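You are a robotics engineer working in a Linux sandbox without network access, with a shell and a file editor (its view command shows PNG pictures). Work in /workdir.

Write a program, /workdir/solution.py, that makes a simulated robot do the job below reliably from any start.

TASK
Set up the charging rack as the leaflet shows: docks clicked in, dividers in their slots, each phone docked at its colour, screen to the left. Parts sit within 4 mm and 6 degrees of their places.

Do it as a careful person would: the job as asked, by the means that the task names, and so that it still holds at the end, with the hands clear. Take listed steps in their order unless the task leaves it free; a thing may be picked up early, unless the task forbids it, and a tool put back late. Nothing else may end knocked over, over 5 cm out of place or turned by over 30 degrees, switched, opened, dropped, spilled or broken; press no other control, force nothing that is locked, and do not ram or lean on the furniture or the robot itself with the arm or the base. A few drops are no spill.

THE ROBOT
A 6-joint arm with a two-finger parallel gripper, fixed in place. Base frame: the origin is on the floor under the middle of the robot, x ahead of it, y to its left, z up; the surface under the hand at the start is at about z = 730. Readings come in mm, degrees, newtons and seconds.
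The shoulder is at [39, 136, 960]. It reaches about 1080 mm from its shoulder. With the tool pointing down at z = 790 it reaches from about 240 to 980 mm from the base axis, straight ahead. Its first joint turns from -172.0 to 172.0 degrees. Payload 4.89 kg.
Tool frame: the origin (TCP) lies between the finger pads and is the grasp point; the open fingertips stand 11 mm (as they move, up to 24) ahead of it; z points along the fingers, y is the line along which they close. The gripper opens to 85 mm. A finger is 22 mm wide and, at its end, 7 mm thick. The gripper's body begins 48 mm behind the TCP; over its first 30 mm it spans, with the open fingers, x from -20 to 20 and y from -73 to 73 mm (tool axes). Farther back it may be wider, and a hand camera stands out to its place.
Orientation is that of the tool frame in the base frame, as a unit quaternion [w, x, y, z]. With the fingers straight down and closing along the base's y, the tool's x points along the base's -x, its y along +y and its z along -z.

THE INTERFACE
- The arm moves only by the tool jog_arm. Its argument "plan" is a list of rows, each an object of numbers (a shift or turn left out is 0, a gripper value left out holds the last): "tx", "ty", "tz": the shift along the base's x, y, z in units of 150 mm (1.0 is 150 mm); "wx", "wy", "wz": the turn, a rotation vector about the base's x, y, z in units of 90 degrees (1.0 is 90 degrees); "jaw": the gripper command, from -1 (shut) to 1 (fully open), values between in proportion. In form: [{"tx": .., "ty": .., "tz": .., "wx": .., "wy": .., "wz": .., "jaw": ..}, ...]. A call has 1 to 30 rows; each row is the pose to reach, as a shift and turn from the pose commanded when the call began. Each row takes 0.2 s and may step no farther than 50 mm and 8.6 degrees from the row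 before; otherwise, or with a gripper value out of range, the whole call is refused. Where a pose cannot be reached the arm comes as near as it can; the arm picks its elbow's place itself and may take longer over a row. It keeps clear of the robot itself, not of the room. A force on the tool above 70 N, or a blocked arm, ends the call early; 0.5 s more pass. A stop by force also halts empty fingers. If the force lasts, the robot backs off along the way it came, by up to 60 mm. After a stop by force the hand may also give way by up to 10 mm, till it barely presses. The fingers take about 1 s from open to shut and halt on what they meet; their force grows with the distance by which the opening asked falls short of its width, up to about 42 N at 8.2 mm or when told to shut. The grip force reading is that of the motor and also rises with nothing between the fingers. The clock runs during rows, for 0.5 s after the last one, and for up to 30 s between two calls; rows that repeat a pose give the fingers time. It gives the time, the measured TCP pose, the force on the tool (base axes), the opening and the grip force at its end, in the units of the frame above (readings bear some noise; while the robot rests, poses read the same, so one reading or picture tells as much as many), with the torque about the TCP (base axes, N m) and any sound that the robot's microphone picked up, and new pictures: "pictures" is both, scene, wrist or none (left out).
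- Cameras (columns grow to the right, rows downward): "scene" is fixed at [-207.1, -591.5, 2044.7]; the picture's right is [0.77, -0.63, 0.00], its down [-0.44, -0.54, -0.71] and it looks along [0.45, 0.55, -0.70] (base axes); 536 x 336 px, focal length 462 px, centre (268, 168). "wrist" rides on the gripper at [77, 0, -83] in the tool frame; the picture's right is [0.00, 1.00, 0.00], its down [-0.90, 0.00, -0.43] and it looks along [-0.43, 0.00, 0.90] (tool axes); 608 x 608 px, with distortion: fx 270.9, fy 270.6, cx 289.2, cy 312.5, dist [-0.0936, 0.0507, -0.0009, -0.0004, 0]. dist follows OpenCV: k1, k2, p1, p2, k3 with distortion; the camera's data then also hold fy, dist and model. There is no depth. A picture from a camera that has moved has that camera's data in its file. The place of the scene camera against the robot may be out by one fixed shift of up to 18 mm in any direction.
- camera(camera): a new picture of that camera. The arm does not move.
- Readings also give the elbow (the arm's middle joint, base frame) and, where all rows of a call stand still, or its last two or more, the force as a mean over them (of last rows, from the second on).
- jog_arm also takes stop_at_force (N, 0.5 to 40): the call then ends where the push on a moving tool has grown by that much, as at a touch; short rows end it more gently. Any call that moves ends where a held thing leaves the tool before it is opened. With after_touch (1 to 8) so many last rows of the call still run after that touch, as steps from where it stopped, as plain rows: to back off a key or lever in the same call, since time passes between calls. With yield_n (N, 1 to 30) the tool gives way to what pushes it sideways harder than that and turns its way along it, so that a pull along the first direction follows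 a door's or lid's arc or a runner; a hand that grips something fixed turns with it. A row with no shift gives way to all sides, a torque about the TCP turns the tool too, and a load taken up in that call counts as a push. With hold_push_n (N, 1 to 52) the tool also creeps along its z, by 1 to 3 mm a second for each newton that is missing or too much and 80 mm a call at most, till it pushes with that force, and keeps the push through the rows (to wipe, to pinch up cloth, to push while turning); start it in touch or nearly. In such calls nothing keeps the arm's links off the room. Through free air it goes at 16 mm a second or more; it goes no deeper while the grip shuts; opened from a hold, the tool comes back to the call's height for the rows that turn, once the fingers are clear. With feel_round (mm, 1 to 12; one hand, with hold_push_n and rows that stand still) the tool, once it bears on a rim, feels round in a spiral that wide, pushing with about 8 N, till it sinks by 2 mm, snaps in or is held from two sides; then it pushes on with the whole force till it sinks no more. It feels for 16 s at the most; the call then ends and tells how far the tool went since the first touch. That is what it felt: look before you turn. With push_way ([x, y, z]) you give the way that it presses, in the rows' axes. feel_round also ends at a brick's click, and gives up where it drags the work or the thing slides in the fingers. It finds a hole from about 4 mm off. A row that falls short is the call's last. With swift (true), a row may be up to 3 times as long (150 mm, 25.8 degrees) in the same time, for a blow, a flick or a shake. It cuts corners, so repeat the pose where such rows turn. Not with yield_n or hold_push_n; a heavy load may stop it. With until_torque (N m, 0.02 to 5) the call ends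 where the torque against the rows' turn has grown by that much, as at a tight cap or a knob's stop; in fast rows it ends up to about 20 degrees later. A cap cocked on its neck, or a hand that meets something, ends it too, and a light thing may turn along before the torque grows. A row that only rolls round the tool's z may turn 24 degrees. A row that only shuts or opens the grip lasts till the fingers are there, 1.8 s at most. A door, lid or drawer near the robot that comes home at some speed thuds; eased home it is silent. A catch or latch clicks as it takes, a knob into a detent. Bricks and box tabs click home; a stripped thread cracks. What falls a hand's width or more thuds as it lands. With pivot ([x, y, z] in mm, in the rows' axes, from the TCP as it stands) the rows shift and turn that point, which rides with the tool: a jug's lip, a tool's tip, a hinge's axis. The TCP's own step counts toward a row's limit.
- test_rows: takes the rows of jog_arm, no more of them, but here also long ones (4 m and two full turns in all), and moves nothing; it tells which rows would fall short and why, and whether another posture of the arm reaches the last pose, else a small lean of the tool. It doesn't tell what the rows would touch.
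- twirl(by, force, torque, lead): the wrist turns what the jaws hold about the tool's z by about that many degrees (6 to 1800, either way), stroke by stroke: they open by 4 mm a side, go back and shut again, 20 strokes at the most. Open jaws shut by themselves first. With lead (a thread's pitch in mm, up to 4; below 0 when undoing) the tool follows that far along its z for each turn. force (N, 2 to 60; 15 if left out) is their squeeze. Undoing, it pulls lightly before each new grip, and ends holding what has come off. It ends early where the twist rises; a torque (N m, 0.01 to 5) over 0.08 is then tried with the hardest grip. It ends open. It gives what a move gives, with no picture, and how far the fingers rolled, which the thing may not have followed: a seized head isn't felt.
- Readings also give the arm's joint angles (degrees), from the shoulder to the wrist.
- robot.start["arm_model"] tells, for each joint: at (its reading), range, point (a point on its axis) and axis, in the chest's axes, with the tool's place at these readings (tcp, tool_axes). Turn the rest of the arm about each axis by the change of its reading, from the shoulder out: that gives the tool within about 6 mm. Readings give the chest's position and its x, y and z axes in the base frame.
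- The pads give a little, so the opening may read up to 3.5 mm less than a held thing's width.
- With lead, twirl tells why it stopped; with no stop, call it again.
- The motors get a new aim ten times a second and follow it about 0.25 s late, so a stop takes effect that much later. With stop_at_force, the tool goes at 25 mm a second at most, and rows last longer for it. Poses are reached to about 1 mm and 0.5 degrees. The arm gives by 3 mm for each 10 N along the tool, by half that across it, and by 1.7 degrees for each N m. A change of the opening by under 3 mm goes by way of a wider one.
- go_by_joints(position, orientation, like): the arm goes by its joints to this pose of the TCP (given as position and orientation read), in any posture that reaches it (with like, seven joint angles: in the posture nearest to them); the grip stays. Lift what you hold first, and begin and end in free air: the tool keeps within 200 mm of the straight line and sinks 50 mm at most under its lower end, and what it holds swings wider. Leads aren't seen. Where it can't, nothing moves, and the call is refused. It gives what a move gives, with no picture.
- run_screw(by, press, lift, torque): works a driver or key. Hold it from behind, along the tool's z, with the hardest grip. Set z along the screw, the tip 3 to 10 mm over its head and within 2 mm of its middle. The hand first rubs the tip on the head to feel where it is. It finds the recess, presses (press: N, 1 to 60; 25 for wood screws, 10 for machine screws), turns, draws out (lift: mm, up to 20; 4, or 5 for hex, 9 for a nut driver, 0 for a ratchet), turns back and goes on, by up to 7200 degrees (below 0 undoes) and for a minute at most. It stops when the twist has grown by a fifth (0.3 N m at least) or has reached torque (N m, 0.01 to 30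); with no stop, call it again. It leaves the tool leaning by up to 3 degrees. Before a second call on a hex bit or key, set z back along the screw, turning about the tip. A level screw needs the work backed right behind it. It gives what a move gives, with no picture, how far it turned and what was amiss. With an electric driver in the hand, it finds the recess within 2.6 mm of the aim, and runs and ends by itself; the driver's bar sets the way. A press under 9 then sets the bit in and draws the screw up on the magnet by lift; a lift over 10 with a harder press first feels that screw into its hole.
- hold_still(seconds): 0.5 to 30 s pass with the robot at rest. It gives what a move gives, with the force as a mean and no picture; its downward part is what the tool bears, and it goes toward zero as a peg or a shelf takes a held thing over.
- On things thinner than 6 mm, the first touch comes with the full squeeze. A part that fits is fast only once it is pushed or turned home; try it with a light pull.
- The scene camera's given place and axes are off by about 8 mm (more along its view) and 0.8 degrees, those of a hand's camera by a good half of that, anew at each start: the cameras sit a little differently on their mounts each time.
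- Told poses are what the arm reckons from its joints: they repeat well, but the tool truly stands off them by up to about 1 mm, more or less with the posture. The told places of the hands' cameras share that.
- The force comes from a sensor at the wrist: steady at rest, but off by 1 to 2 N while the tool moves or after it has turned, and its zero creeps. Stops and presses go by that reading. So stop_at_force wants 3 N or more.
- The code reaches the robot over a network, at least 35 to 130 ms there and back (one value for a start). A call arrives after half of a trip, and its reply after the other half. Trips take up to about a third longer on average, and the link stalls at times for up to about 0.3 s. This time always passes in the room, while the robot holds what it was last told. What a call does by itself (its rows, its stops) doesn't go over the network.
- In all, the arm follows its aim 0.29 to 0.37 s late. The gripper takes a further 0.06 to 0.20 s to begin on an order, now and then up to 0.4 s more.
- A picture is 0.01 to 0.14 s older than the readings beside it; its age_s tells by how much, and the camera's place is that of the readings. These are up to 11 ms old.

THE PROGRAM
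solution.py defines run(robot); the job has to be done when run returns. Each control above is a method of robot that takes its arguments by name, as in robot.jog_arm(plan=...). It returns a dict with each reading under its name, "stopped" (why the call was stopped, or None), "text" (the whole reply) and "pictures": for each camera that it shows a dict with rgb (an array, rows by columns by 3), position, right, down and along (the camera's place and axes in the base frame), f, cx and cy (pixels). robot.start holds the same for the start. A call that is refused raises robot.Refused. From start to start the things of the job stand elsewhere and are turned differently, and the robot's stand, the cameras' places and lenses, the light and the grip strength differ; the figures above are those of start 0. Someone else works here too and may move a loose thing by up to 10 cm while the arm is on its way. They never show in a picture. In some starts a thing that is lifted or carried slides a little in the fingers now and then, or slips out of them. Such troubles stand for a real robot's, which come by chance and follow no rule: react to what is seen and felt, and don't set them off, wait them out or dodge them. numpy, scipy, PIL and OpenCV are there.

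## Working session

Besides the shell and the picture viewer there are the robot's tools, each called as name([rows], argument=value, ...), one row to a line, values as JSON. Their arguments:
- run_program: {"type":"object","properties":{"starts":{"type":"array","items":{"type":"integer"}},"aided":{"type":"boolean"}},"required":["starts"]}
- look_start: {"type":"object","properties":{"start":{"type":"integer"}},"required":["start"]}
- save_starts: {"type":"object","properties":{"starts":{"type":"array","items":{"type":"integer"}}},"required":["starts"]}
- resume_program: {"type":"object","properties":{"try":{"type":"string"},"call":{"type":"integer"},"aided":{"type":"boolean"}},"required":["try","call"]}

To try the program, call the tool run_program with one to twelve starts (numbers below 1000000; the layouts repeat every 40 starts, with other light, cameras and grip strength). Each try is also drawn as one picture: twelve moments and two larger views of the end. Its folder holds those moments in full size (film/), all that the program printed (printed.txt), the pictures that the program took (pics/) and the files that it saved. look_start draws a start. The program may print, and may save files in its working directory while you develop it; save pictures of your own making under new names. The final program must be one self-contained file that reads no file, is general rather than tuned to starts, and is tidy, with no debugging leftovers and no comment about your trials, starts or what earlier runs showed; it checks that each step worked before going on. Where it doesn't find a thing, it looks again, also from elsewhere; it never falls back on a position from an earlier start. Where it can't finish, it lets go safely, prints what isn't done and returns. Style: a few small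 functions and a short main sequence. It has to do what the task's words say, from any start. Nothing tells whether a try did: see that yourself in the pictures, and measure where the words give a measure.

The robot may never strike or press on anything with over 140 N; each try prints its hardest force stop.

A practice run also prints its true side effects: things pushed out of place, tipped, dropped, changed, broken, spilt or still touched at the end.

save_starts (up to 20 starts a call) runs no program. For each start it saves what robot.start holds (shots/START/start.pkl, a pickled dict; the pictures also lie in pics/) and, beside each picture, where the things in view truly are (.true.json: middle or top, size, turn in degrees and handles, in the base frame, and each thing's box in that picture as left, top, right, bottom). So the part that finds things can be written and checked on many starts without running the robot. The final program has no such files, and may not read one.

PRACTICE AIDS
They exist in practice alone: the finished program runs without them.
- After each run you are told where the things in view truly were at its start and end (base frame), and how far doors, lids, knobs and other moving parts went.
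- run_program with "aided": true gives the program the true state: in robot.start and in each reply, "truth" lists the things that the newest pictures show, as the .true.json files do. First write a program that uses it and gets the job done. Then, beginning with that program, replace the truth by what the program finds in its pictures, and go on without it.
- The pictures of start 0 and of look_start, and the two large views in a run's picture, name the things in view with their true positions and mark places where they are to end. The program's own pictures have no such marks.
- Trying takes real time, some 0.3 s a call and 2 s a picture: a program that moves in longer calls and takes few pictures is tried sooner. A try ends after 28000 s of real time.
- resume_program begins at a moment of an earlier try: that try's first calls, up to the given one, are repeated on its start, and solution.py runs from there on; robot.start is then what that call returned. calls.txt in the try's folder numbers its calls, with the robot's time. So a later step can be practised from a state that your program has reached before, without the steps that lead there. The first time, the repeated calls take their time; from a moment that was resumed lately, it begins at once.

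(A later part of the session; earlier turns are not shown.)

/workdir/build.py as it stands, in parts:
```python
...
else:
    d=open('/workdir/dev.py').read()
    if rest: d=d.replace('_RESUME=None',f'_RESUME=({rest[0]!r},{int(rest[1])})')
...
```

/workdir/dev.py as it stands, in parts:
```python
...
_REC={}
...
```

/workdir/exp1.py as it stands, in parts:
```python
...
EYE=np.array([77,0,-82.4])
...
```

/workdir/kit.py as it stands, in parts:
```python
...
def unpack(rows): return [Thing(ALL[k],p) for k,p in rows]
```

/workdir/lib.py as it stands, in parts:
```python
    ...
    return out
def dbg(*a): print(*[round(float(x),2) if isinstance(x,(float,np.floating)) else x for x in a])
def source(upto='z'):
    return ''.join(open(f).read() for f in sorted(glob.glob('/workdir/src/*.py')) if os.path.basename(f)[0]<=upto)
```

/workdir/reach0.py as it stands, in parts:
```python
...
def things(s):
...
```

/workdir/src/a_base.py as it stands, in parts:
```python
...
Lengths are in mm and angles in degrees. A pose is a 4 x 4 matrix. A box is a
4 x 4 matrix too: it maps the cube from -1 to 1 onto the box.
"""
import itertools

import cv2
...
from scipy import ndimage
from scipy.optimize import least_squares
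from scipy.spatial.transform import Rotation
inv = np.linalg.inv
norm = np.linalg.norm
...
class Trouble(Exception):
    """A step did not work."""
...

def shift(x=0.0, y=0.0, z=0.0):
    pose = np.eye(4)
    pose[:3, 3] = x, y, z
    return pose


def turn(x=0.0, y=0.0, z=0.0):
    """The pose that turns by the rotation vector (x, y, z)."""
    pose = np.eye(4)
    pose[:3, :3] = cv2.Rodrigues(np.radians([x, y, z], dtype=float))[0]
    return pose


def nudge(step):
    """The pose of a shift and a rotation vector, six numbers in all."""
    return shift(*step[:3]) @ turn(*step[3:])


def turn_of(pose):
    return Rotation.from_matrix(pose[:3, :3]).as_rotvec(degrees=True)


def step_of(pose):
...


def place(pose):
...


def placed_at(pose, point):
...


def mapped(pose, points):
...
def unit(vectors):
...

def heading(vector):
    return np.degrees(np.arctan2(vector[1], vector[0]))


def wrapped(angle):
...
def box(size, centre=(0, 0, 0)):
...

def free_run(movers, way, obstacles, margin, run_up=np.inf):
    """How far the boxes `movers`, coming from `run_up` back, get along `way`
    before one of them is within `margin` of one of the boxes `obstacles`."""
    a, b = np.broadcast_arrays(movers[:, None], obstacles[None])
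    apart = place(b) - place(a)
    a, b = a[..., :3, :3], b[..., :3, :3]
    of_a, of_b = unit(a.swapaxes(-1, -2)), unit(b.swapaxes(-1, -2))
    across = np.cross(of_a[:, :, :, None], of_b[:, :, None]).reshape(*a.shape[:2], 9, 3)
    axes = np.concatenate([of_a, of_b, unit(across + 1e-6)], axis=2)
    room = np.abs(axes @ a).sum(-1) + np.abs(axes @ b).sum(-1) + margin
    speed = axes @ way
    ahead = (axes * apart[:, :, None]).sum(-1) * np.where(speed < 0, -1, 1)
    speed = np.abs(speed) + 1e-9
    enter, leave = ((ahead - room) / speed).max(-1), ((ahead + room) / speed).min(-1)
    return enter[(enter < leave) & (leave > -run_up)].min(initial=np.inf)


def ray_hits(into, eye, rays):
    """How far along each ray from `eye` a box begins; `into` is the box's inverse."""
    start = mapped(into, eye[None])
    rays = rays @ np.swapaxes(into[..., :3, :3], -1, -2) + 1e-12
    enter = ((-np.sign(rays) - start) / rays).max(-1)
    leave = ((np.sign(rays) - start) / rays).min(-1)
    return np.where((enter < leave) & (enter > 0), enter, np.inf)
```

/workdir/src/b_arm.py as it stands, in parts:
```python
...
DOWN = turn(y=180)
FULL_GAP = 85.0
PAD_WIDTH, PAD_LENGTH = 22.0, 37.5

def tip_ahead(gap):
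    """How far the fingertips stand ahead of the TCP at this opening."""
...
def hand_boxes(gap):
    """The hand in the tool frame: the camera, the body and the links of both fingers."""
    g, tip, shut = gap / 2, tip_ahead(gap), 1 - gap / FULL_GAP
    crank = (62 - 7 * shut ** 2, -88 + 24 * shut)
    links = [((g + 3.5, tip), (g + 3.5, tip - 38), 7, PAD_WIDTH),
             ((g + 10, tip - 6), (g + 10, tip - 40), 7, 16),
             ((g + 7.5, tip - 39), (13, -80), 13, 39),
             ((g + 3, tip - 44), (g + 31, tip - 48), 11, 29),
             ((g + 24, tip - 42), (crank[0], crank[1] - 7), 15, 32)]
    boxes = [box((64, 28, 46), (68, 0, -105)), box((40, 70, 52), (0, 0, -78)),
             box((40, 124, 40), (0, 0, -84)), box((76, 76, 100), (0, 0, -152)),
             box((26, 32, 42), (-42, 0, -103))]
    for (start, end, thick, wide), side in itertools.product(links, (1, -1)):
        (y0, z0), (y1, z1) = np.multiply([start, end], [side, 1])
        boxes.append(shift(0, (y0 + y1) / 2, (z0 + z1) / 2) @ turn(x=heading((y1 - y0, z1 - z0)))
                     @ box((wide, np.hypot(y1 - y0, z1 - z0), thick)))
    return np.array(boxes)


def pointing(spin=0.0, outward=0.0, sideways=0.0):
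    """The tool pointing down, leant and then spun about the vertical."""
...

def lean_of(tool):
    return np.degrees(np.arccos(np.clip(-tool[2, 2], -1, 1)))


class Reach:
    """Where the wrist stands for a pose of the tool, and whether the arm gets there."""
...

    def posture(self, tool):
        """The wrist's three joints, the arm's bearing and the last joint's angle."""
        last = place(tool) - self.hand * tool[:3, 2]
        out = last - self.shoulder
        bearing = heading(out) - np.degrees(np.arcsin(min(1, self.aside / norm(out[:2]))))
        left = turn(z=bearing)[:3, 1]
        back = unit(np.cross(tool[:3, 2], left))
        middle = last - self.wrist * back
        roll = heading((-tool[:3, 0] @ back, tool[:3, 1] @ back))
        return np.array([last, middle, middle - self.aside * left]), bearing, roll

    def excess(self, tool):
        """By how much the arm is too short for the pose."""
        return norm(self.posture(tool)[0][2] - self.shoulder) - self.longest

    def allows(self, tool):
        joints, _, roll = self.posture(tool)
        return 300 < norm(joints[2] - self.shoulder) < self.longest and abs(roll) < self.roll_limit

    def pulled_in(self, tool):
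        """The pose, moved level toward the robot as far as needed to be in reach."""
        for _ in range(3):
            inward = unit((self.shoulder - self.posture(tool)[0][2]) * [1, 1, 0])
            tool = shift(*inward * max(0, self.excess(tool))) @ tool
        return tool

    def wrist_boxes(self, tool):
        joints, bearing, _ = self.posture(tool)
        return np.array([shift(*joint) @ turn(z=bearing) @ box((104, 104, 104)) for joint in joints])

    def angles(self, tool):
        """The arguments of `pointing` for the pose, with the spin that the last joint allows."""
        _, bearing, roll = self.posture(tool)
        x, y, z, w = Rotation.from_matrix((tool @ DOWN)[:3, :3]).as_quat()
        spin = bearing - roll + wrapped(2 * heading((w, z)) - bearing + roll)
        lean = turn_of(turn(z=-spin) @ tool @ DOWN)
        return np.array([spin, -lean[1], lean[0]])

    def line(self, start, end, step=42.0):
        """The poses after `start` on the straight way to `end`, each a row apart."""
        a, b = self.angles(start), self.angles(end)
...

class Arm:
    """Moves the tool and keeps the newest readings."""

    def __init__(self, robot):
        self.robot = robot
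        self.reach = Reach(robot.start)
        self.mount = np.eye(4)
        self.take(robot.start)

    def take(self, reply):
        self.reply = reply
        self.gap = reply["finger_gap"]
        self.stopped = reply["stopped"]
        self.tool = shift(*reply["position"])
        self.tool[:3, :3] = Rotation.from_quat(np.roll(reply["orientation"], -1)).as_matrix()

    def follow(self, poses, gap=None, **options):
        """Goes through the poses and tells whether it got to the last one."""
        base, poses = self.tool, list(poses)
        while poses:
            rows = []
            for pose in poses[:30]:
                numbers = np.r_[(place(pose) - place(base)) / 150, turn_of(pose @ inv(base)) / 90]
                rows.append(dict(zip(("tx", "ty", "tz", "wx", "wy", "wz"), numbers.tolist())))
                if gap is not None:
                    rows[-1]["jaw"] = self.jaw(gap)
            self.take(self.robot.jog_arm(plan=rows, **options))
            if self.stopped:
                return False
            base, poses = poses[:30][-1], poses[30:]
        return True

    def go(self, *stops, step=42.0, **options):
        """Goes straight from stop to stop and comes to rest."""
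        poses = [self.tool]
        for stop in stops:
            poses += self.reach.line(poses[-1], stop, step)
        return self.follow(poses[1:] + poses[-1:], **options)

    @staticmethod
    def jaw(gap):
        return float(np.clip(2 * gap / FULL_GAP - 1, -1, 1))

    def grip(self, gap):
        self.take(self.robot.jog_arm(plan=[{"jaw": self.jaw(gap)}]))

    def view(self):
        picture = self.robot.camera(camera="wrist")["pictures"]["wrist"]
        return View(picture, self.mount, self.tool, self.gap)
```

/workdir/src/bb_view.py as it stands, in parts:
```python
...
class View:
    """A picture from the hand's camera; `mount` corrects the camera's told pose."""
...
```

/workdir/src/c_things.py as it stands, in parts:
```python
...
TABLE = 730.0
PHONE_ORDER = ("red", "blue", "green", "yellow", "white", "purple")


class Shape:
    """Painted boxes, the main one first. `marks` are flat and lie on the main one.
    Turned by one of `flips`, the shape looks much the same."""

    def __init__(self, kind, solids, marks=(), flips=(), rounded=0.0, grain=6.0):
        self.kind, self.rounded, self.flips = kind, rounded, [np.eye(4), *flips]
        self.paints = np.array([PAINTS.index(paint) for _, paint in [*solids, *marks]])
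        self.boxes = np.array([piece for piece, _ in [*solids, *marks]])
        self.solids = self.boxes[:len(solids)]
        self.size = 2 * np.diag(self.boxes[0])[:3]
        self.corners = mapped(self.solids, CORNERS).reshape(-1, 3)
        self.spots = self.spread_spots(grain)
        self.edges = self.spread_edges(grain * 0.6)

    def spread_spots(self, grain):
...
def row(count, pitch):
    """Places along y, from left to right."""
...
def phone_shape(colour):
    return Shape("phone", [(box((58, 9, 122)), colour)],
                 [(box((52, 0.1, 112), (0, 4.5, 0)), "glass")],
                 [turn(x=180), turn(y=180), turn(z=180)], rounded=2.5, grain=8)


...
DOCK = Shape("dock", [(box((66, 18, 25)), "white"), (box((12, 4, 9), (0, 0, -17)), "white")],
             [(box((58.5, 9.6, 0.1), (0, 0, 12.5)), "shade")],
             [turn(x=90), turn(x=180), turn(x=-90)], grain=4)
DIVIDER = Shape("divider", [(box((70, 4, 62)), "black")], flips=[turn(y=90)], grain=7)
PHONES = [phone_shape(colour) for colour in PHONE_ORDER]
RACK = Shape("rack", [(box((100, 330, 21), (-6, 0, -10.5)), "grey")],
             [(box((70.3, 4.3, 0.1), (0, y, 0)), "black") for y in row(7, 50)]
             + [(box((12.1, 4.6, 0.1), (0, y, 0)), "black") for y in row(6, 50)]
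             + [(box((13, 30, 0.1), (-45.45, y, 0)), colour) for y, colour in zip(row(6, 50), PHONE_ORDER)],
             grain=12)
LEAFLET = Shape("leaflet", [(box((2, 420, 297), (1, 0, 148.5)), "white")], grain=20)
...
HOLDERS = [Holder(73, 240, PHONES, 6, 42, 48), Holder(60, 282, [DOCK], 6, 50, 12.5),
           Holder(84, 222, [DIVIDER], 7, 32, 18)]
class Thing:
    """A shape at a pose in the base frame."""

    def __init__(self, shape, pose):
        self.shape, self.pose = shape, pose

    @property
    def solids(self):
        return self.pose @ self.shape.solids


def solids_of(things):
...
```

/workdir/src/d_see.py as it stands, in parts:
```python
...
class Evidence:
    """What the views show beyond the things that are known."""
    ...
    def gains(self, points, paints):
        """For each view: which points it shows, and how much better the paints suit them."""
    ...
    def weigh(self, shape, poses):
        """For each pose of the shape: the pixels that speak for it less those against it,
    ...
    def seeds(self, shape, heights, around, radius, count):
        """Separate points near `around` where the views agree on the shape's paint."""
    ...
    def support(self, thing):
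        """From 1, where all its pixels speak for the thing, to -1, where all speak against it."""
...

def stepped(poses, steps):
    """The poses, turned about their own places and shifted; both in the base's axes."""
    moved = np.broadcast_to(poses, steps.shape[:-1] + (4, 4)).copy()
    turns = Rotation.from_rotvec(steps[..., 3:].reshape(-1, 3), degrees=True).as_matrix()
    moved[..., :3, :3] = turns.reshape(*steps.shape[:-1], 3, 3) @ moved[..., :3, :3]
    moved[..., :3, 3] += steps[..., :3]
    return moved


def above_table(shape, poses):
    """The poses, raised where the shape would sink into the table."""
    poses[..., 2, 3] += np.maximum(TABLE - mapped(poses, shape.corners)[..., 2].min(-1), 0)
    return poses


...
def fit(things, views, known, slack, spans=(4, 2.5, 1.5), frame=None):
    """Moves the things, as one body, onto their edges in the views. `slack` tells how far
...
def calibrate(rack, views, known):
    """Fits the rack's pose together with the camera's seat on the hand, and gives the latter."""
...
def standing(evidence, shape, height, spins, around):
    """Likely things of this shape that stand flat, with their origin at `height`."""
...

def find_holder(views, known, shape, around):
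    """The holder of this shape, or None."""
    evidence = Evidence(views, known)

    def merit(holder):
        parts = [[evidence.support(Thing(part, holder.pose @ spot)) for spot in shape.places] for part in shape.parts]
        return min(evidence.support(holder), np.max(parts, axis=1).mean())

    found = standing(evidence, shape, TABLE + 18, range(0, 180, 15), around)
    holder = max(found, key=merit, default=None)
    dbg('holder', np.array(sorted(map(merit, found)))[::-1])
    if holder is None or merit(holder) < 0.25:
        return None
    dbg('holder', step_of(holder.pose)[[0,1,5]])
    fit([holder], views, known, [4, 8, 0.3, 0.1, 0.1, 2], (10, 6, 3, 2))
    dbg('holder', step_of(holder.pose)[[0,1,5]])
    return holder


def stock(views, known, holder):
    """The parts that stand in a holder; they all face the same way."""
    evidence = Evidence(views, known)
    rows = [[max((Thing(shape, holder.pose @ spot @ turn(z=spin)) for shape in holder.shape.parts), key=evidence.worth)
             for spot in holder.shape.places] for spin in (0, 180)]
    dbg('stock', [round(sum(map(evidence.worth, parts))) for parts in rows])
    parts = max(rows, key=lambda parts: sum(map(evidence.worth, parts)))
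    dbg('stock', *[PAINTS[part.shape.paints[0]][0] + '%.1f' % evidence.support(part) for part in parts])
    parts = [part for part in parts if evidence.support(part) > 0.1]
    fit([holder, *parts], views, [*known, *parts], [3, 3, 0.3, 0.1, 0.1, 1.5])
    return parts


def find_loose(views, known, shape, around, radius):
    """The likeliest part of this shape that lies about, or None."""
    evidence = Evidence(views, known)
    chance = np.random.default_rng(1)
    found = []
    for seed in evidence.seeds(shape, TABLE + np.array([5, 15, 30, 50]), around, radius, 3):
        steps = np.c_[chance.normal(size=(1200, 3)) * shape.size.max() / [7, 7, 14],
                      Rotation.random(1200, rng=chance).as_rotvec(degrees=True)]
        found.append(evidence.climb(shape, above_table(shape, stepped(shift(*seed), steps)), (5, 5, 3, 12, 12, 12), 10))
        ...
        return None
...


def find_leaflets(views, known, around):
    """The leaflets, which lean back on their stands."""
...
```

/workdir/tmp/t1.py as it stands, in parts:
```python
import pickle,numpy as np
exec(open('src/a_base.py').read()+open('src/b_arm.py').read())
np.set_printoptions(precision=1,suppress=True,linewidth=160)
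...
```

```bash
cd /workdir && cp -r src tmp/src_v0 && python - <<'E'
import re
p='src/a_base.py'; t=open(p).read()
t=t.replace('''4 x 4 matrix too: it maps the cube from -1 to 1 onto the box.
"""
import itertools
''','''4 x 4 matrix too: it maps the cube from -1 to 1 onto the box. Most of the
geometry works on stacks of them as well.
"""
import functools
import itertools
from collections import Counter, namedtuple
''')
t=t.replace('import least_squares','import least_squares, linear_sum_assignment')
a=t.index('def shift('); b=t.index('def turn_of(')
t=t[:a]+'''def shift(x=0.0, y=0.0, z=0.0):
    offsets = np.stack(np.broadcast_arrays(x, y, z), -1)
    pose = np.tile(np.eye(4), (*offsets.shape[:-1], 1, 1))
    pose[..., :3, 3] = offsets
    return pose


def turn(x=0.0, y=0.0, z=0.0):
    """The pose that turns by the rotation vector (x, y, z)."""
    pose = shift(x, y, z)
    turns = Rotation.from_rotvec(place(pose).reshape(-1, 3), degrees=True).as_matrix()
    pose[..., :3, :3], pose[..., :3, 3] = turns.reshape(pose[..., :3, :3].shape), 0
    return pose


def nudge(step):
    """The pose of a shift and a rotation vector, six numbers in all."""
    return shift(*step[:3]) @ turn(*step[3:])


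'''+t[b:]
t=t.replace('''def heading(vector):
    return np.degrees(np.arctan2(vector[1], vector[0]))
''','''def dot(a, b):
    return (a * b).sum(-1)


def heading(x, y):
    return np.degrees(np.arctan2(y, x))
''')
a=t.index('def free_run('); b=t.index('def ray_hits(')
t=t[:a]+'''def extent(boxes):
    """How far each box reaches from its middle along the base's axes."""
    return np.abs(boxes[..., :3, :3]).sum(-1)


def collides(movers, obstacles, margin):
    """For each set of boxes in `movers`: whether one of them is within `margin` of an obstacle."""
    margin = np.broadcast_to(margin, len(movers))
    apart = place(obstacles) - place(movers)[:, :, None]
    room = extent(movers)[:, :, None] + extent(obstacles) + margin[:, None, None, None]
    sets, i, j = np.nonzero((np.abs(apart) < room).all(-1))
    a, b = movers[sets, i, :3, :3], obstacles[j, :3, :3]
    of_a, of_b = unit(a.swapaxes(1, 2)), unit(b.swapaxes(1, 2))
    across = np.cross(of_a[:, :, None], of_b[:, None]).reshape(-1, 9, 3)
    axes = np.concatenate([of_a, of_b, unit(across + 1e-6)], axis=1)
    room = np.abs(axes @ a).sum(-1) + np.abs(axes @ b).sum(-1) + margin[sets, None]
    hit = (np.abs(dot(axes, apart[sets, i, j, None])) < room).all(-1)
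    return np.bincount(sets[hit], minlength=len(movers)) > 0


'''+t[b:]
open(p,'w').write(t)

p='src/b_arm.py'; t=open(p).read()
t=t.replace('turn(x=heading((y1 - y0, z1 - z0)))','turn(x=heading(y1 - y0, z1 - z0))')
t=t.replace('''FULL_GAP = 85.0
''','''EYE = np.array([77.0, 0.0, -83.0])
FULL_GAP = 85.0
''')
t=t.replace('''def lean_of(tool):
    return np.degrees(np.arccos(np.clip(-tool[2, 2], -1, 1)))
''','''def lean_of(tool):
    return np.degrees(np.arccos(np.clip(-tool[..., 2, 2], -1, 1)))
''')
a=t.index('    def posture('); b=t.index('class Arm:')
t=t[:a]+'''    def posture(self, tool):
        """The wrist's three joints, the arm's bearing and the last joint's angle."""
        last = place(tool) - self.hand * tool[..., :3, 2]
        x, y, _ = (last - self.shoulder).T
        bearing = heading(x, y) - np.degrees(np.arcsin(np.minimum(1, self.aside / np.hypot(x, y))))
        left = turn(z=bearing)[..., :3, 1]
        back = unit(np.cross(tool[..., :3, 2], left))
        middle = last - self.wrist * back
        roll = heading(-dot(tool[..., :3, 0], back), dot(tool[..., :3, 1], back))
        return np.stack([last, middle, middle - self.aside * left], -2), bearing, roll

    def allows(self, tool):
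        joints, _, roll = self.posture(tool)
        stretch = norm(joints[..., 2, :] - self.shoulder, axis=-1)
        return (stretch > 300) & (stretch < self.longest + 1) & (np.abs(roll) < self.roll_limit)

    def pulled_in(self, tool):
        """The pose, moved level toward the robot as far as needed to be in reach."""
        for _ in range(3):
            inward = self.shoulder - self.posture(tool)[0][..., 2, :]
            excess = np.maximum(norm(inward, axis=-1) - self.longest, 0)
            tool = shift(*excess * unit(inward * [1, 1, 0]).T) @ tool
        return tool

    def wrist_boxes(self, tools):
        joints = self.posture(tools)[0]
        return shift(*np.moveaxis(joints, -1, 0)) @ box((104, 104, 104))

    def angles(self, tool):
        """The arguments of `pointing` for the pose, with the spin that the last joint allows."""
        _, bearing, roll = self.posture(tool)
        x, y, z, w = Rotation.from_matrix((tool @ DOWN)[:3, :3]).as_quat()
        spin = bearing - roll + wrapped(2 * heading(w, z) - bearing + roll)
        lean = turn_of(turn(z=-spin) @ tool @ DOWN)
        return np.array([spin, -lean[1], lean[0]])

    def line(self, start, end, step):
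        """The poses after `start` on the straight way to `end`, about `step` apart."""
        a, b = self.angles(start), self.angles(end)
        way = place(end) - place(start)
        swing = abs(b[0] - a[0]) + norm(b[1:] - a[1:])
        count = int(max(norm(way), 4.6 * swing) / step) + 1
        shares = np.arange(1, count + 1)[:, None] / count
        poses = self.pulled_in(shift(*(place(start) + way * shares).T) @ pointing(*(a + (b - a) * shares).T))
        poses[-1] = end
        return poses


'''+t[b:]
a=t.index('class Arm:')
t=t[:a]+'''class Arm:
    """Moves the tool and keeps the newest readings."""

    def __init__(self, robot):
        self.robot = robot
        self.reach = Reach(robot.start)
        self.mount = np.eye(4)
        self.heard = ""
        self.take(robot.start)

    def take(self, reply):
        self.gap = reply["finger_gap"]
        self.stopped = reply["stopped"] or ""
        self.heard += str(reply.get("heard", ""))
        self.tool = shift(*reply["position"])
        self.tool[:3, :3] = Rotation.from_quat(np.roll(reply["orientation"], -1)).as_matrix()

    def go(self, *stops, gap=None, step=36, **options):
        """Goes straight from stop to stop, pausing at each, and tells whether it got to the last."""
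        poses = [self.tool]
        for stop in stops:
            poses += [*self.reach.line(poses[-1], stop, step), stop, stop]
        for first in range(0, len(poses) - 1, 30):
            base, *ahead = poses[first:first + 31]
            rows = [np.r_[(place(pose) - place(base)) / 150, turn_of(pose @ inv(base)) / 90] for pose in ahead]
            plan = [dict(zip(("tx", "ty", "tz", "wx", "wy", "wz"), row.tolist()), **jaw(gap)) for row in rows]
            self.take(self.robot.jog_arm(plan=plan, **options))
            if self.stopped:
                return False
        return True

    def creep(self, stop, force):
        """Goes slowly toward `stop` and tells whether it got there without meeting this force."""
        return self.go(stop, step=5, stop_at_force=force)

    def feel_round(self, force):
        """Feels for the hole below and presses the held part into it."""
        self.take(self.robot.jog_arm(plan=[{"tz": 0}] * 2, hold_push_n=force, feel_round=5, push_way=[0, 0, -1]))

    def grip(self, gap):
        self.take(self.robot.jog_arm(plan=[jaw(gap)]))

    def view(self):
        picture = self.robot.camera(camera="wrist")["pictures"]["wrist"]
        return View(picture, self.mount, self.tool, self.gap)


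def jaw(gap):
    """The entry of a row that asks for this opening; None keeps the last one."""
    return {} if gap is None else {"jaw": float(np.clip(2 * gap / FULL_GAP - 1, -1, 1))}
'''
open(p,'w').write(t)

p='src/c_things.py'; t=open(p).read()
t=t.replace('''    Turned by one of `flips`, the shape looks much the same."""

    def __init__(self, kind, solids, marks=(), flips=(), rounded=0.0, grain=6.0):
        self.kind, self.rounded, self.flips = kind, rounded, [np.eye(4), *flips]
''','''    Turned by one of `twins` the shape is the same, by one of `flips` it looks much the same."""

    def __init__(self, name, solids, marks=(), twins=(), flips=(), rounded=0.0, grain=6.0):
        self.name, self.rounded = name, rounded
        self.twins, self.flips = [np.eye(4), *twins], [np.eye(4), *flips]
''')
t=t.replace('''    return Shape("phone", [(box((58, 9, 122)), colour)],
                 [(box((52, 0.1, 112), (0, 4.5, 0)), "glass")],
                 [turn(x=180), turn(y=180), turn(z=180)], rounded=2.5, grain=8)
''','''    screen, lenses = box((52, 0.1, 112), (0, 4.5, 0)), box((11, 0.1, 22), (17.5, -4.5, 45))
    return Shape(f"{colour} phone", [(box((58, 9, 122)), colour)], [(screen, "glass"), (lenses, "shade")],
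                 flips=HALF_TURNS, rounded=2.5, grain=8)
''')
t=t.replace('''PHONE_ORDER = ("red", "blue", "green", "yellow", "white", "purple")
''','''COLOURS = ("red", "blue", "green", "yellow", "white", "purple")
HALF_TURNS = [turn(x=180), turn(y=180), turn(z=180)]
''').replace('PHONE_ORDER','COLOURS')
t=t.replace('''             [turn(x=90), turn(x=180), turn(x=-90)], grain=4)''','''             twins=[turn(z=180)], flips=[turn(x=90), turn(x=180), turn(x=-90)], grain=4)''')
t=t.replace('''"black")], flips=[turn(y=90)], grain=7)''','''"black")], twins=HALF_TURNS, flips=[turn(y=90)], grain=7)''')
t=t.replace('''    """A shape at a pose in the base frame."""

    def __init__(self, shape, pose):
        self.shape, self.pose = shape, pose
''','''    """A shape at a pose in the base frame; `base` is the holder or rack that it stands in."""

    def __init__(self, shape, pose, base=None):
        self.shape, self.pose, self.base = shape, pose, base
''')
t+='''

class Seat:
    """A place in the rack; its part goes `entry` deep into it."""

    def __init__(self, shape, y, height, entry):
        self.shape, self.spot, self.entry = shape, shift(0, y, height), entry
        self.part = None


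def stages_of(phones):
    """The seats, step by step as the leaflet has them, for phones in this order from the left."""
    return [[Seat(DOCK, y, 12.5, 9) for y in row(6, 50)],
            [Seat(DIVIDER, y, 19, 12) for y in row(7, 50)],
            [Seat(phone, y, 69, 17) for phone, y in zip(phones, row(6, 50))]]
'''
open(p,'w').write(t)
E
cat > src/e_plan.py <<'E'


# ---------------------------------------------------------------- planning

LIFT = 42.0        # parts are lifted, and brought over their goal, this high
STAND_OFF = 55.0   # the open hand comes in, and leaves, this far along its fingers
SLIDE = 18.0       # room left below a carried part in case it slides in the fingers
LOOK_HEIGHT = TABLE + 190
MAX_LEAN = 65.0
# The hand keeps to the rack's part of the table: boxes, in the rack's frame, that it stays out of.
BOUNDS = np.array([box((2000, 200, 2000), (0, 640, 0)), box((2000, 400, 130), (0, -620, 0)),
                   box((2000, 400, 700), (0, -830, 0))])

Grasp = namedtuple("Grasp", "hold width opening goal")


@functools.cache
def holds_of(shape):
    """Ways to hold a part: the tool's pose in its frame, the width held, the opening, and a cost."""
    top = shape.size[2] / 2
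    aims = sorted({0, top - 10, 10 - top, *(side * max(top - 25, 0) for side in (1, -1))})
    tilt, side, aim, beyond = np.reshape(np.meshgrid(range(0, 360, 5), (0, 180), aims, range(-10, 19)), (4, -1))
    ways = []
    for spin, width, cost in ((0, shape.size[1], 0), (90, shape.size[0], 15)):
        tip = tip_ahead(width)
        holds = shift(z=aim) @ turn(z=spin + side) @ turn(y=tilt) @ DOWN @ shift(z=beyond - tip)
        pad = [(x * PAD_WIDTH / 2, 0, tip + (z - 1) * PAD_LENGTH / 2)
               for x in middles(PAD_WIDTH, 2) for z in middles(PAD_LENGTH, 2)]
        overlap = (np.abs(mapped(holds, pad)) < shape.size / 2).all(-1).mean(-1)
        usable = (overlap > 0) & ~collides(holds[:, None] @ hand_boxes(width + 8), shape.solids, 3)
        costs = cost + 25 / np.sqrt(np.minimum(overlap[usable], 0.75))
        for room, extra in ((16, 0), (8, 20)):
            sizes = np.broadcast_arrays(width, min(width + room, FULL_GAP), costs + extra)
            ways.append((holds[usable], *sizes))
    return [np.concatenate(column) for column in zip(*ways)]


@functools.cache
def closing_hand(width, opening):
    """The room that the hand takes as it closes on a part."""
    return np.concatenate([hand_boxes(opening), hand_boxes(width)[5:]])


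def looking(target, distance, *angles):
    """The pose of the tool that shows `target` well clear of the fingers."""
    tool = pointing(*angles)
    point = np.asarray(target) - tool[:3, :3] @ (EYE + distance * turn(y=-5)[:3, 2])
    return placed_at(tool, np.maximum(point, [-np.inf, -np.inf, LOOK_HEIGHT]))


def parking(rack, shape):
    """Poses of a part that lies flat in front of the rack, its top end not away from the robot."""
    return [shift(*mapped(rack.pose, (-200, y, 0))[:2], TABLE + shape.size[1] / 2)
            @ turn(z=spin) @ turn(x=90) @ turn(z=face)
            for y in (0, -170) for spin in (0, -45, -90, -135, -180) for face in (0, 180)]


class Space:
    """Finds grasps and routes among the things."""

    def __init__(self, reach, rack, things):
        self.reach, self.front = reach, mapped(rack.pose, (-300, 0, 100))
        self.obstacles = np.concatenate([solids_of(things), rack.pose @ BOUNDS])

    def free(self, tools, body, margin):
        """For each pose of the tool: whether it is in reach, with the wrist and
        `body`, boxes in the tool's frame, clear of everything."""
        movers = np.concatenate([tools[:, None] @ body, self.reach.wrist_boxes(tools)], axis=1)
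        lowest = (place(movers) - extent(movers))[..., 2].min(1)
        return self.reach.allows(tools) & (lowest > TABLE) & ~collides(movers, self.obstacles, margin)

    def grasp(self, part, goals, margin):
        """The best grasp that takes the part to one of the goals, or None."""
        holds, widths, openings, costs = holds_of(part.shape)
        picks, puts = part.pose @ holds, np.array(goals)[:, None] @ holds
        for tools, weight in ((picks, 0.6), (puts, 1.0)):
            aside = norm(place(tools) + tools[..., :3, :3] @ EYE - self.front - place(tools) * [0, 0, 1], axis=-1)
            costs = costs + np.where(lean_of(tools) < MAX_LEAN, weight * lean_of(tools) + 0.15 * aside, np.inf)
        ranked = np.argsort(costs, axis=None)[:np.isfinite(costs).sum()]
        for batch in np.array_split(ranked, len(ranked) // 200 + 1):
            goal, k = np.unravel_index(batch, costs.shape)
            for end, (back, up) in itertools.product(range(2), ((0, 0), (STAND_OFF, 0), (25, 0), (0, LIFT), (0, 20))):
                if len(k):
                    tools = shift(z=up) @ (picks[k], puts[goal, k])[end] @ shift(z=-back)
                    hands = np.array([closing_hand(*sizes) for sizes in zip(widths[k], openings[k])])
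                    free = self.free(tools, hands, margin)
                    goal, k = goal[free], k[free]
            if len(k):
                return Grasp(holds[k[0]], widths[k[0]], openings[k[0]], goals[goal[0]])
        return None

    def detours(self, tool):
        """Poses above and beside the tool's, through which a route may lead."""
        spin = heading(*tool[:2, 1])
        offsets = [(0, 0)] + [far * turn(z=spin + side)[:2, 0] for far in (110, 200) for side in range(0, 360, 90)]
        return self.reach.pulled_in(np.array([shift(*offset, up) @ tool
                                              for offset in offsets for up in (0, 40, 90, 150, 220)]))

    def route(self, start, end, body, margin):
        """The stops of a short, low way on which `body` keeps `margin` clear, less near both ends."""
        def clear(a, b):
            tools = self.reach.line(a, b, 7)
            near = np.min([norm((tools - pose)[:, :3] * [70, 70, 70, 1], axis=(1, 2)) for pose in (start, end)], 0)
            return self.free(tools, body, np.minimum(0.3 * near - 1, margin)).all()

        outs = [stop for stop in self.detours(start) if clear(start, stop)] or self.detours(start)[2:5]
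        ins = [stop for stop in self.detours(end) if clear(stop, end)]
        ways = np.reshape([(start, a, b, end) for a in outs for b in ins], (-1, 4, 4, 4))
        costs = norm(np.diff(place(ways), axis=1), axis=2).sum(1) + place(ways)[..., 2].sum(1)
        for way in ways[np.argsort(costs)]:
            if clear(way[1], way[2]):
                return [stop for stop, last in zip(way[1:], way) if not np.allclose(stop, last, atol=0.01)] or [end]
        raise Trouble("there is no clear way for the hand")
E
python - <<'E'
p='/workdir/src/d_see.py'; t=open(p).read()
a=t.index('def stepped('); b=t.index('def above_table(')
t=t[:a]+'''def stepped(poses, steps):
    """The poses, turned about their own places and shifted; both in the base's axes."""
    moved = turn(*np.moveaxis(steps[..., 3:], -1, 0)) @ poses
    moved[..., :3, 3] = place(poses) + steps[..., :3]
    return moved


'''+t[b:]
t=t.replace('''def find_holder(''','''def find_rack(view):
    """The rack, or None."""
    evidence = Evidence([view], [])
    found = standing(evidence, RACK, TABLE + 21, range(-30, 31, 15), place(view.tool) + [100, 0, 0])
    rack = max(found, key=evidence.support, default=None)
    if rack is None or evidence.support(rack) < 0.45:
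        return None
    dbg('rack', evidence.support(rack))
    return rack if fit([rack], [view], [], [8, 8, 8, 0.5, 0.5, 3], (8, 5, 3, 2)) > 0.3 else None


def read_labels(views, rack):
    """The phones' shapes in the order of the rack's colour labels, from the left."""
    labels = mapped(rack.pose, place(RACK.boxes[-6:]))
    paints = np.array([[phone.paints[0]] for phone in PHONES])
    match = sum(seen * gain for _, seen, gain in Evidence(views, []).gains(labels, paints))
    return [PHONES[k] for k in linear_sum_assignment(match.T, maximize=True)[1]]


def find_holder(''')
t=t.replace("max((Thing(shape, holder.pose @ spot @ turn(z=spin)) for shape in holder.shape.parts), key=evidence.worth)\n             for spot","max((Thing(shape, holder.pose @ spot @ turn(z=spin), holder) for shape in holder.shape.parts),\n                 key=evidence.worth) for spot")
t=t.replace('''def find_loose(views, known, shape, around, radius):
    """The likeliest part of this shape that lies about, or None."""''','''def find_loose(views, known, shape, around, radius, hints):
    """The likeliest part of this shape that lies about or stands at one of `hints`, or None."""''')
t=t.replace('''    found = []
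    for seed in evidence.seeds(shape, TABLE''','''    found = [Thing(shape, pose) for pose in hints]
    for seed in evidence.seeds(shape, TABLE''')
t+='''

def refit_held(view, part, known):
    """Corrects the pose of the held part, which may have slid down in the fingers."""
    poses = shift(z=np.arange(-26, 3)) @ part.pose
    scores = Evidence([view], set(known) - {part}).weigh(part.shape, poses)[0]
    part.pose = poses[ndimage.gaussian_filter1d(scores, 2, mode="nearest").argmax()]
    return fit([part], [view], known, [1, 0.6, 4, 0.5, 1.5, 0.5], frame=view.tool)


def support_of(views, thing, known):
    return Evidence(views, set(known) - {thing}).support(thing)
'''
open(p,'w').write(t)
E
cat > src/z_job.py <<'E'


# ---------------------------------------------------------------- the job

# Views as target in the rack's frame, distance, and the arguments of `pointing`.
CALIBRATION = [((0, 0, 0), 240, *angles) for angles in
               ((0, 0, 0), (85, 0, 0), (0, 30, 0), (-85, 0, 0), (0, -15, 25), (0, 5, -25))]
SURVEY = [((60, -290, 0), 320, -25, 15), ((140, -60, 0), 320, -10, 20), ((0, 0, 0), 430, 0, 5),
          ((140, 120, 0), 320, 15, 20), ((40, 270, 40), 300, 50, 15)]


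def overview(y=280):
    return shift(560, y, TABLE + 350) @ pointing(0, 15)


class Job:
    """Knows where the things are and puts the parts into the rack."""

    def __init__(self, robot):
        self.arm = Arm(robot)
        self.rack = None
        self.things, self.stages = [], stages_of(PHONES)
        self.held = self.grasp = self.origin = self.suspect = None

    @property
    def seats(self):
        return sum(self.stages, [])

    def space(self, without=None):
        return Space(self.arm.reach, self.rack, [thing for thing in self.things if thing is not without])

    def group(self, base):
        return [base, *(thing for thing in self.things if thing.base is base)]

    def lose(self, part, why):
        self.things.remove(part)
        self.held, self.suspect = None, place(part.pose)
        raise Trouble(f"the {part.shape.name} {why}")

    # Looking

    def locate_rack(self):
        """Finds the rack, calibrates the camera on it and reads its labels."""
        self.arm.go(self.arm.reach.pulled_in(shift(z=max(0, TABLE + 350 - self.arm.tool[2, 3])) @ self.arm.tool))
        for y in (280, 0, 520):
            self.arm.go(overview(y), gap=FULL_GAP)
            first = self.arm.view()
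            self.rack = find_rack(first)
            if self.rack:
                break
        else:
            raise Trouble("the rack is not to be seen")
        self.things = [self.rack]
        views = [first, *self.look(CALIBRATION)]
        self.arm.mount = calibrate(self.rack, views, [])
        self.stages = stages_of(read_labels(views, self.rack))
        dbg('labels', [seat.shape.name for seat in self.stages[2]], job=self)

    def look(self, sights):
        """Takes those of the views that the hand can get to."""
        views = []
        for target, distance, *angles in sights:
            tool = self.arm.reach.pulled_in(looking(mapped(self.rack.pose, target), distance, *angles))
            if self.space().free(tool[None], hand_boxes(FULL_GAP), 15)[0]:
                self.travel(tool, FULL_GAP)
                views.append(self.arm.view())
        return views

    def look_around(self, point):
        target = mapped(inv(self.rack.pose), [*point[:2], TABLE + 20])
        return self.look([(target, 260, *angles) for angles in ((70, 20), (0, 0), (0, 30), (-70, 20))])

    def survey(self):
        """Finds the holders, the leaflets and all the parts."""
        views, centre = self.look(SURVEY), place(self.rack.pose)
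        holders = []
        for shape, y in zip(HOLDERS, (280, 0, -280)):
            holder = find_holder(views, self.things, shape, centre)
            if holder is None:
                views += self.look_around(centre + [80, y, 0])
                holder = find_holder(views, self.things, shape, centre)
            if holder is None:
                raise Trouble(f"the holder with the {shape.parts[0].name} is not to be seen")
            holders.append(holder)
            self.things.append(holder)
        self.things += find_leaflets(views, self.things, centre)
        for holder in holders:
            self.things += stock(views, self.things, holder)
        self.find_missing(views)
        dbg('survey', job=self)

    def missing(self):
        return list((Counter(seat.shape for seat in self.seats) - Counter(t.shape for t in self.things)).elements())

    def find_missing(self, views):
        """Finds the parts whose places are not known, with more views where needed."""
        for further in (None, (150, 200), (150, -200), (-150, 0), (0, 350), (0, -350)):
            if further and self.missing():
                views = views + self.look_around(mapped(self.rack.pose, (*further, 0)))[::2]
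            for shape in self.missing():
                holder = next(thing for thing in self.things if shape in getattr(thing.shape, "parts", ()))
                around, radius = (place(holder.pose), 280) if self.suspect is None else (self.suspect, 220)
                if further:
                    around, radius = place(self.rack.pose), 500
                hints = [holder.pose @ spot @ turn(z=spin) for spot in holder.shape.places for spin in (0, 180)]
                hints += [self.rack.pose @ seat.spot for seat in self.seats if seat.shape is shape]
                part = find_loose(views, self.things, shape, around, radius, hints)
                self.things += [part] if part else []
        self.suspect = None

    def review(self):
        """Checks by pictures that every part is where it is thought to be, and finds those that are not."""
        views = [] if self.suspect is None else self.look_around(self.suspect)
        views += self.look(SURVEY)
        clicked = [seat.part for seat in self.stages[0]]
        for part in [t for t in self.things if t.shape in (DOCK, DIVIDER, *PHONES) and t not in clicked]:
            dbg('review', part.shape.name, place(part.pose), support_of(views, part, self.things))
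            if support_of(views, part, self.things) < 0:
                self.things.remove(part)
        for seat in self.seats:
            if seat.part and seat.part not in clicked and not self.sits(seat, views):
                seat.part.base, seat.part = None, None
        self.find_missing(views)
        dbg('reviewed', job=self)

    def sits(self, seat, views):
        """Whether the views show the seat's part in its place."""
        if seat.part not in self.things:
            return False
        before = seat.part.pose
        fit([seat.part], views, self.things, [2, 2, 4, 3, 3, 3], (6, 3, 2))
        off = step_of(inv(before) @ seat.part.pose)
        dbg('sits', seat.shape.name, off)
        if norm(off[:3]) > 3.5 or norm(off[3:]) > 5:
            return False
        seat.part.pose = before
        return True

    # Moving

    def travel(self, end, gap):
        body = np.concatenate([hand_boxes(self.arm.gap), hand_boxes(gap)[5:]])
        if not self.arm.go(*self.space().route(self.arm.tool, end, body, 18), gap=gap):
            raise Trouble(f"the hand was stopped: {self.arm.stopped}")

    def carry(self, end):
        """Takes the held part along until the tool is at `end`."""
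        load = inv(self.arm.tool) @ shift(z=[[0], [-SLIDE / 2], [-SLIDE]]) @ self.held.solids
        body = np.concatenate([hand_boxes(self.arm.gap), *load])
        arrived = self.arm.go(*self.space(self.held).route(self.arm.tool, end, body, 9))
        self.check_hold()
        if not arrived:
            raise Trouble(f"the hand was stopped: {self.arm.stopped}")

    def check_hold(self):
        """Updates the held part's pose and makes sure that it is still between the fingers."""
        self.held.pose = self.arm.tool @ inv(self.grasp.hold)
        if abs(self.arm.gap - self.grasp.width) > min(4, self.grasp.width / 2) or "left the tool" in self.arm.stopped:
            self.lose(self.held, "is not in the fingers")

    # Handling

    def choose(self, seat):
        """The part for the seat and its grasp. Loose parts go first; one that
        cannot go straight in is given a goal on the table."""
        seated = [other.part for other in self.seats]
        parts = [thing for thing in self.things if thing.shape is seat.shape and thing not in seated]
        parts.sort(key=lambda part: (part.base is not None, part.pose[2, 2], -part.pose[1, 3]))
        direct = [self.rack.pose @ seat.spot @ twin for twin in seat.shape.twins]
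        for part, margin in itertools.product(parts, (2.5, 0.5)):
            space = self.space(part)
            aside = [pose for pose in parking(self.rack, part.shape)
                     if not collides((pose @ part.shape.solids)[None], space.obstacles, 40)[0]]
            for goals in (direct, aside):
                grasp = goals and space.grasp(part, goals, margin)
                if grasp:
                    return part, grasp, goals is direct
        raise Trouble(f"no {seat.shape.name} can be grasped" if parts else f"a {seat.shape.name} is not to be seen")

    def pick(self, part, grasp):
        """Looks at the part from close by, grips it and lifts it."""
        self.travel(part.pose @ grasp.hold @ shift(z=-STAND_OFF), grasp.opening)
        view = self.arm.view()
        dbg('before pick', part.shape.name, step_of(part.pose), job=self)
        if part.base:
            share = fit(self.group(part.base), [view], self.things, [1.5, 1.5, 1, 0.2, 0.2, 0.7], frame=shift(*place(part.pose)))
        else:
            share = fit([part], [view], self.things, [2, 2, 2, 3, 3, 3])
        dbg('at pick', part.shape.name, step_of(part.pose), share, support_of([view], part, self.things), job=self)
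        if share < 0.3 or support_of([view], part, self.things) < 0:
            self.lose(part, "has moved")
        tool = part.pose @ grasp.hold
        self.arm.go(tool @ shift(z=15 - STAND_OFF))
        if not self.arm.creep(tool, 10) and norm(place(tool) - place(self.arm.tool)) > 3:
            self.arm.go(self.arm.tool @ shift(z=-STAND_OFF), step=15)
            self.lose(part, "is not free to grip")
        self.arm.grip(0)
        offset = mapped(inv(tool), place(self.arm.tool)) * [1, 0, 1]
        self.held, self.grasp, self.origin = part, grasp._replace(hold=grasp.hold @ shift(*offset)), part.pose
        part.base = None
        dbg('gripped', self.arm.gap, offset)
        self.check_hold()
        lifted = self.arm.creep(shift(z=LIFT) @ self.arm.tool, 20)
        self.check_hold()
        if not lifted:
            raise Trouble(f"the {part.shape.name} is stuck")

    def bring_over(self, spot):
        """Lines the held part up above `spot`, a pose in the rack's frame, by a close look at both."""
        self.carry(shift(y=-8, z=LIFT) @ self.rack.pose @ spot @ self.grasp.hold)
        view = self.arm.view()
        dbg('before hover', step_of(self.rack.pose), job=self)
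        share = refit_held(view, self.held, self.things)
        dbg('held', share, step_of(inv(self.arm.tool) @ self.held.pose @ self.grasp.hold))
        self.grasp = self.grasp._replace(hold=inv(self.held.pose) @ self.arm.tool)
        share = fit(self.group(self.rack), [view], self.things, [1.5, 1.5, 1, 0.1, 0.1, 0.3], frame=self.rack.pose @ spot)
        dbg('at hover', share, step_of(self.rack.pose), job=self)
        self.arm.go(shift(z=LIFT - 15) @ self.rack.pose @ spot @ self.grasp.hold)
        self.check_hold()

    def lower(self, goal, force):
        """Lowers the held part until it meets this force; gives how high it then is above `goal`."""
        self.arm.creep(shift(z=goal[2, 3] - self.held.pose[2, 3] - 5 - force / 3) @ self.arm.tool, force)
        self.check_hold()
        dbg('lowered', force, step_of(inv(goal) @ self.held.pose), self.arm.heard)
        return self.held.pose[2, 3] - goal[2, 3]

    def insert(self, seat, spot):
        """Pushes the held part home: a dock until it clicks, the others to their full depth."""
        for _ in range(3):
            self.bring_over(spot)
            goal, self.arm.heard = self.rack.pose @ spot, ""
            if self.lower(goal, 6) > seat.entry - 4:
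                self.arm.feel_round(16)
                self.check_hold()
                dbg('felt', step_of(inv(goal) @ self.held.pose), self.arm.stopped)
            left = self.lower(goal, 22)
            if "snap" in self.arm.heard if seat.shape is DOCK else left < 3.5:
                seat.part = self.held
                self.let_go()
                seat.part.pose, seat.part.base = goal, self.rack
                return
            self.arm.creep(shift(z=LIFT - left) @ self.arm.tool, 25)
            self.check_hold()
        raise Trouble(f"the {seat.shape.name} does not go in")

    def set_down(self, goal):
        self.carry(shift(z=LIFT) @ goal @ self.grasp.hold)
        self.lower(goal, 6)
        self.let_go()

    def let_go(self):
        self.held = None
        self.arm.grip(self.grasp.opening)
        self.arm.go(self.arm.tool @ shift(z=-STAND_OFF), step=15)

    def put_back(self):
        """Frees the hand after a setback: a part that is still held goes back to where it was."""
        try:
            if self.held:
                self.set_down(self.origin)
        except Trouble:
            if self.held:
                self.lower(shift(z=TABLE), 6)
                self.let_go()

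    def fill(self, seat):
        for _ in range(4):
            part, grasp, direct = self.choose(seat)
            dbg('grasp', part.shape.name, place(part.pose), direct, grasp.width, grasp.opening, place(grasp.hold), self.arm.reach.angles(part.pose @ grasp.hold), self.arm.reach.angles(grasp.goal @ grasp.hold))
            spot = inv(self.rack.pose) @ grasp.goal
            self.pick(part, grasp)
            if direct:
                return self.insert(seat, spot)
            self.set_down(grasp.goal)
        raise Trouble(f"the {seat.shape.name} cannot be turned the right way")

    def complete(self, seats):
        """Fills the seats in their order, looks at the result, and makes good what went wrong."""
        why = "a part does not stay in its place"
        for _ in range(10):
            try:
                for seat in seats:
                    if not seat.part:
                        self.fill(seat)
            except Trouble as trouble:
                why = str(trouble)
                dbg('TROUBLE', why)
                print("Looking again:", why)
                self.put_back()
            self.review()
            if all(seat.part for seat in seats):
                return
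        raise Trouble(why)


def run(robot):
    job = Job(robot)
    try:
        job.locate_rack()
        job.survey()
        seats = []
        for stage in job.stages:
            seats += stage
            job.complete(seats)
        job.travel(overview(), FULL_GAP)
        print("The rack is set up.")
    except (Trouble, robot.Refused) as trouble:
        job.put_back()
        undone = Counter(seat.shape.name for seat in job.seats if not seat.part)
        print(f"Stopped because {trouble}. Not in the rack:", ", ".join(f"{n} x {name}" for name, n in undone.items()))
E
python - <<'E'
p='/workdir/dev.py'; t=open(p).read()
t=t.replace("def dbg(*a):\n","_SF=[]\ndef dbg(*a,job=None):\n    if job is not None:\n        if not _SF: _SF.append(open('state.pkl','wb'))\n        A=[RACK,DOCK,DIVIDER,LEAFLET,*PHONES,*HOLDERS]; T=job.things\n        _pickle.dump((_REC.get('n'),a[0],job.arm.mount,[(A.index(t.shape),t.pose,T.index(t.base) if t.base in T else None) for t in T],T.index(job.held) if job.held in T else None,job.grasp and tuple(job.grasp)),_SF[0]); _SF[0].flush()\n")
open(p,'w').write(t)
p='/workdir/lib.py'; t=open(p).read()
t=t.replace("def dbg(*a):","def dbg(*a,job=None):"); open(p,'w').write(t)
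E
cat > tmp/p1.py <<'E'
import os; os.environ['UPTO']='z'
from kit import *
import kit
from reach0 import things
K=pickle.load(open('tmp/known.pkl','rb'))
for r in sorted(K)[:int(sys.argv[1])]:
    st=load(r+'/log.pkl')[0][2]
    class R: start=st
    job=Job(R); job.things=unpack(K[r]); job.rack=job.things[0]
    for t in job.things[4:]:
        t.base=next((h for h in job.things[1:4] if t.shape in h.shape.parts),None)
    print(r); tool=overview()
    for seat in job.seats:
        t0=time.time()
        try: part,g,direct=job.choose(seat)
        except Trouble as e: print('  ',e); continue
        t1=time.time()
        pre=part.pose@g.hold@shift(z=-STAND_OFF)
        w1=job.space().route(tool,pre,hand_boxes(g.opening),18)
        a=shift(z=LIFT)@part.pose@g.hold; b=shift(y=-8,z=LIFT)@g.goal@g.hold
        load_=inv(part.pose@g.hold)@shift(z=[[0],[-9],[-18]])@part.solids
        w2=job.space(part).route(a,b,np.concatenate([hand_boxes(g.width),*load_]),9)
        print('  ',part.shape.name,place(part.pose).round(),direct,g.width,g.opening,place(g.hold).round(),job.arm.reach.angles(a).round(),job.arm.reach.angles(b).round(),len(w1),[tuple(place(w).round().astype(int).tolist()) for w in [a,*w2]],round(t1-t0,1),round(time.time()-t1,1))
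        part.pose=g.goal; part.base=job.rack; seat.part=part; tool=g.goal@g.hold@shift(z=-STAND_OFF)
E
./py tmp/p1.py 1
```

```text
runs/010_start100
   dock [848. 282. 761.] True 18.0 34.0 [-0.  0. 16.] [-4.  0. -0.] [0. 0. 0.] 1 [(848, 282, 819), (730, 337, 823)] 0.6 0.4
   dock [845. 233. 761.] True 18.0 34.0 [-0.  0. 16.] [-4.  0. -0.] [0. 0. 0.] 1 [(845, 233, 819), (730, 287, 823)] 0.1 0.5
   dock [841. 183. 761.] True 18.0 34.0 [-0.  0. 16.] [-4.  0. -0.] [0. 0. 0.] 1 [(841, 183, 819), (731, 237, 823)] 0.1 0.4
   dock [838. 133. 761.] True 18.0 34.0 [-0.  0. 16.] [-4.  0. -0.] [0. 0. 0.] 1 [(838, 133, 819), (731, 187, 823)] 0.1 0.4
   dock [834.  83. 761.] True 18.0 34.0 [-0.  0. 16.] [-4.  0. -0.] [0. 0. 0.] 1 [(834, 83, 819), (731, 137, 823)] 0.1 0.4
   a dock is not to be seen
   divider [730. -43. 766.] True 4.0 20.0 [-0.  0. 34.] [-113.    0.   -0.] [0. 0. 0.] 1 [(730, -43, 842), (773, 58, 882), (730, 362, 888), (730, 362, 848)] 0.8 0.5
   divider [759. -56. 766.] True 4.0 20.0 [-0.  0. 34.] [-113.    0.   -0.] [0. 0. 0.] 1 [(759, -56, 842), (803, 45, 882), (730, 312, 888), (730, 312, 848)] 0.2 0.5
   divider [789. -68. 766.] True 4.0 20.0 [-0.  0. 34.] [-113.    0.   -0.] [0. 0. 0.] 1 [(789, -68, 842), (832, 33, 882), (730, 262, 888), (730, 262, 848)] 0.2 0.5
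   divider [818. -81. 766.] True 4.0 20.0 [-0.  0. 34.] [-113.    0.   -0.] [0. 0. 0.] 1 [(818, -81, 842), (731, 212, 888), (731, 212, 848)] 0.1 0.4
   divider [847. -94. 766.] True 4.0 20.0 [-0.  0. 34.] [-113.    0.   -0.] [0. 0. 0.] 1 [(847, -94, 842), (731, 162, 888), (731, 162, 848)] 0.1 0.5
   divider [ 877. -106.  766.] True 4.0 20.0 [-0.  0. 34.] [-113.    0.   -0.] [0. 0. 0.] 1 [(877, -106, 842), (731, 112, 848)] 0.1 0.6
   divider [ 906. -119.  766.] True 4.0 20.0 [-0.  0. 26.] [-113.    0.   -0.] [0. 0. 0.] 1 [(906, -119, 834), (731, 62, 840)] 0.2 0.5
   red phone [769. 521. 796.] True 9.0 25.0 [-0.  0. 56.] [77.  0.  0.] [0. 0. 0.] 1 [(769, 520, 895), (769, 520, 935), (730, 337, 960), (730, 337, 920)] 0.8 0.4
   blue phone [647. 549. 796.] True 9.0 25.0 [-0.  0. 56.] [77.  0.  0.] [0. 0. 0.] 1 [(647, 549, 895), (620, 287, 960), (730, 287, 920)] 0.9 0.4
   green phone [851. 501. 796.] True 9.0 25.0 [-6.  0. 57.] [77. 15.  0.] [ 0. 15.  0.] 2 [(850, 496, 895), (835, 238, 960), (725, 237, 920)] 0.7 0.5
   yellow phone [688. 540. 796.] True 9.0 25.0 [-0.  0. 56.] [77.  0.  0.] [0. 0. 0.] 2 [(688, 540, 895), (620, 187, 960), (730, 187, 920)] 1.2 0.8
   white phone [810. 511. 796.] True 9.0 25.0 [-2.  0. 57.] [77.  5.  0.] [0. 5. 0.] 2 [(810, 509, 896), (839, 138, 961), (729, 137, 921)] 1.2 0.8
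   purple phone [729. 530. 796.] True 9.0 25.0 [-0.  0. 56.] [77.  0.  0.] [0. 0. 0.] 2 [(729, 530, 895), (811, 494, 895), (841, 88, 920), (731, 87, 920)] 1.3 0.5
```

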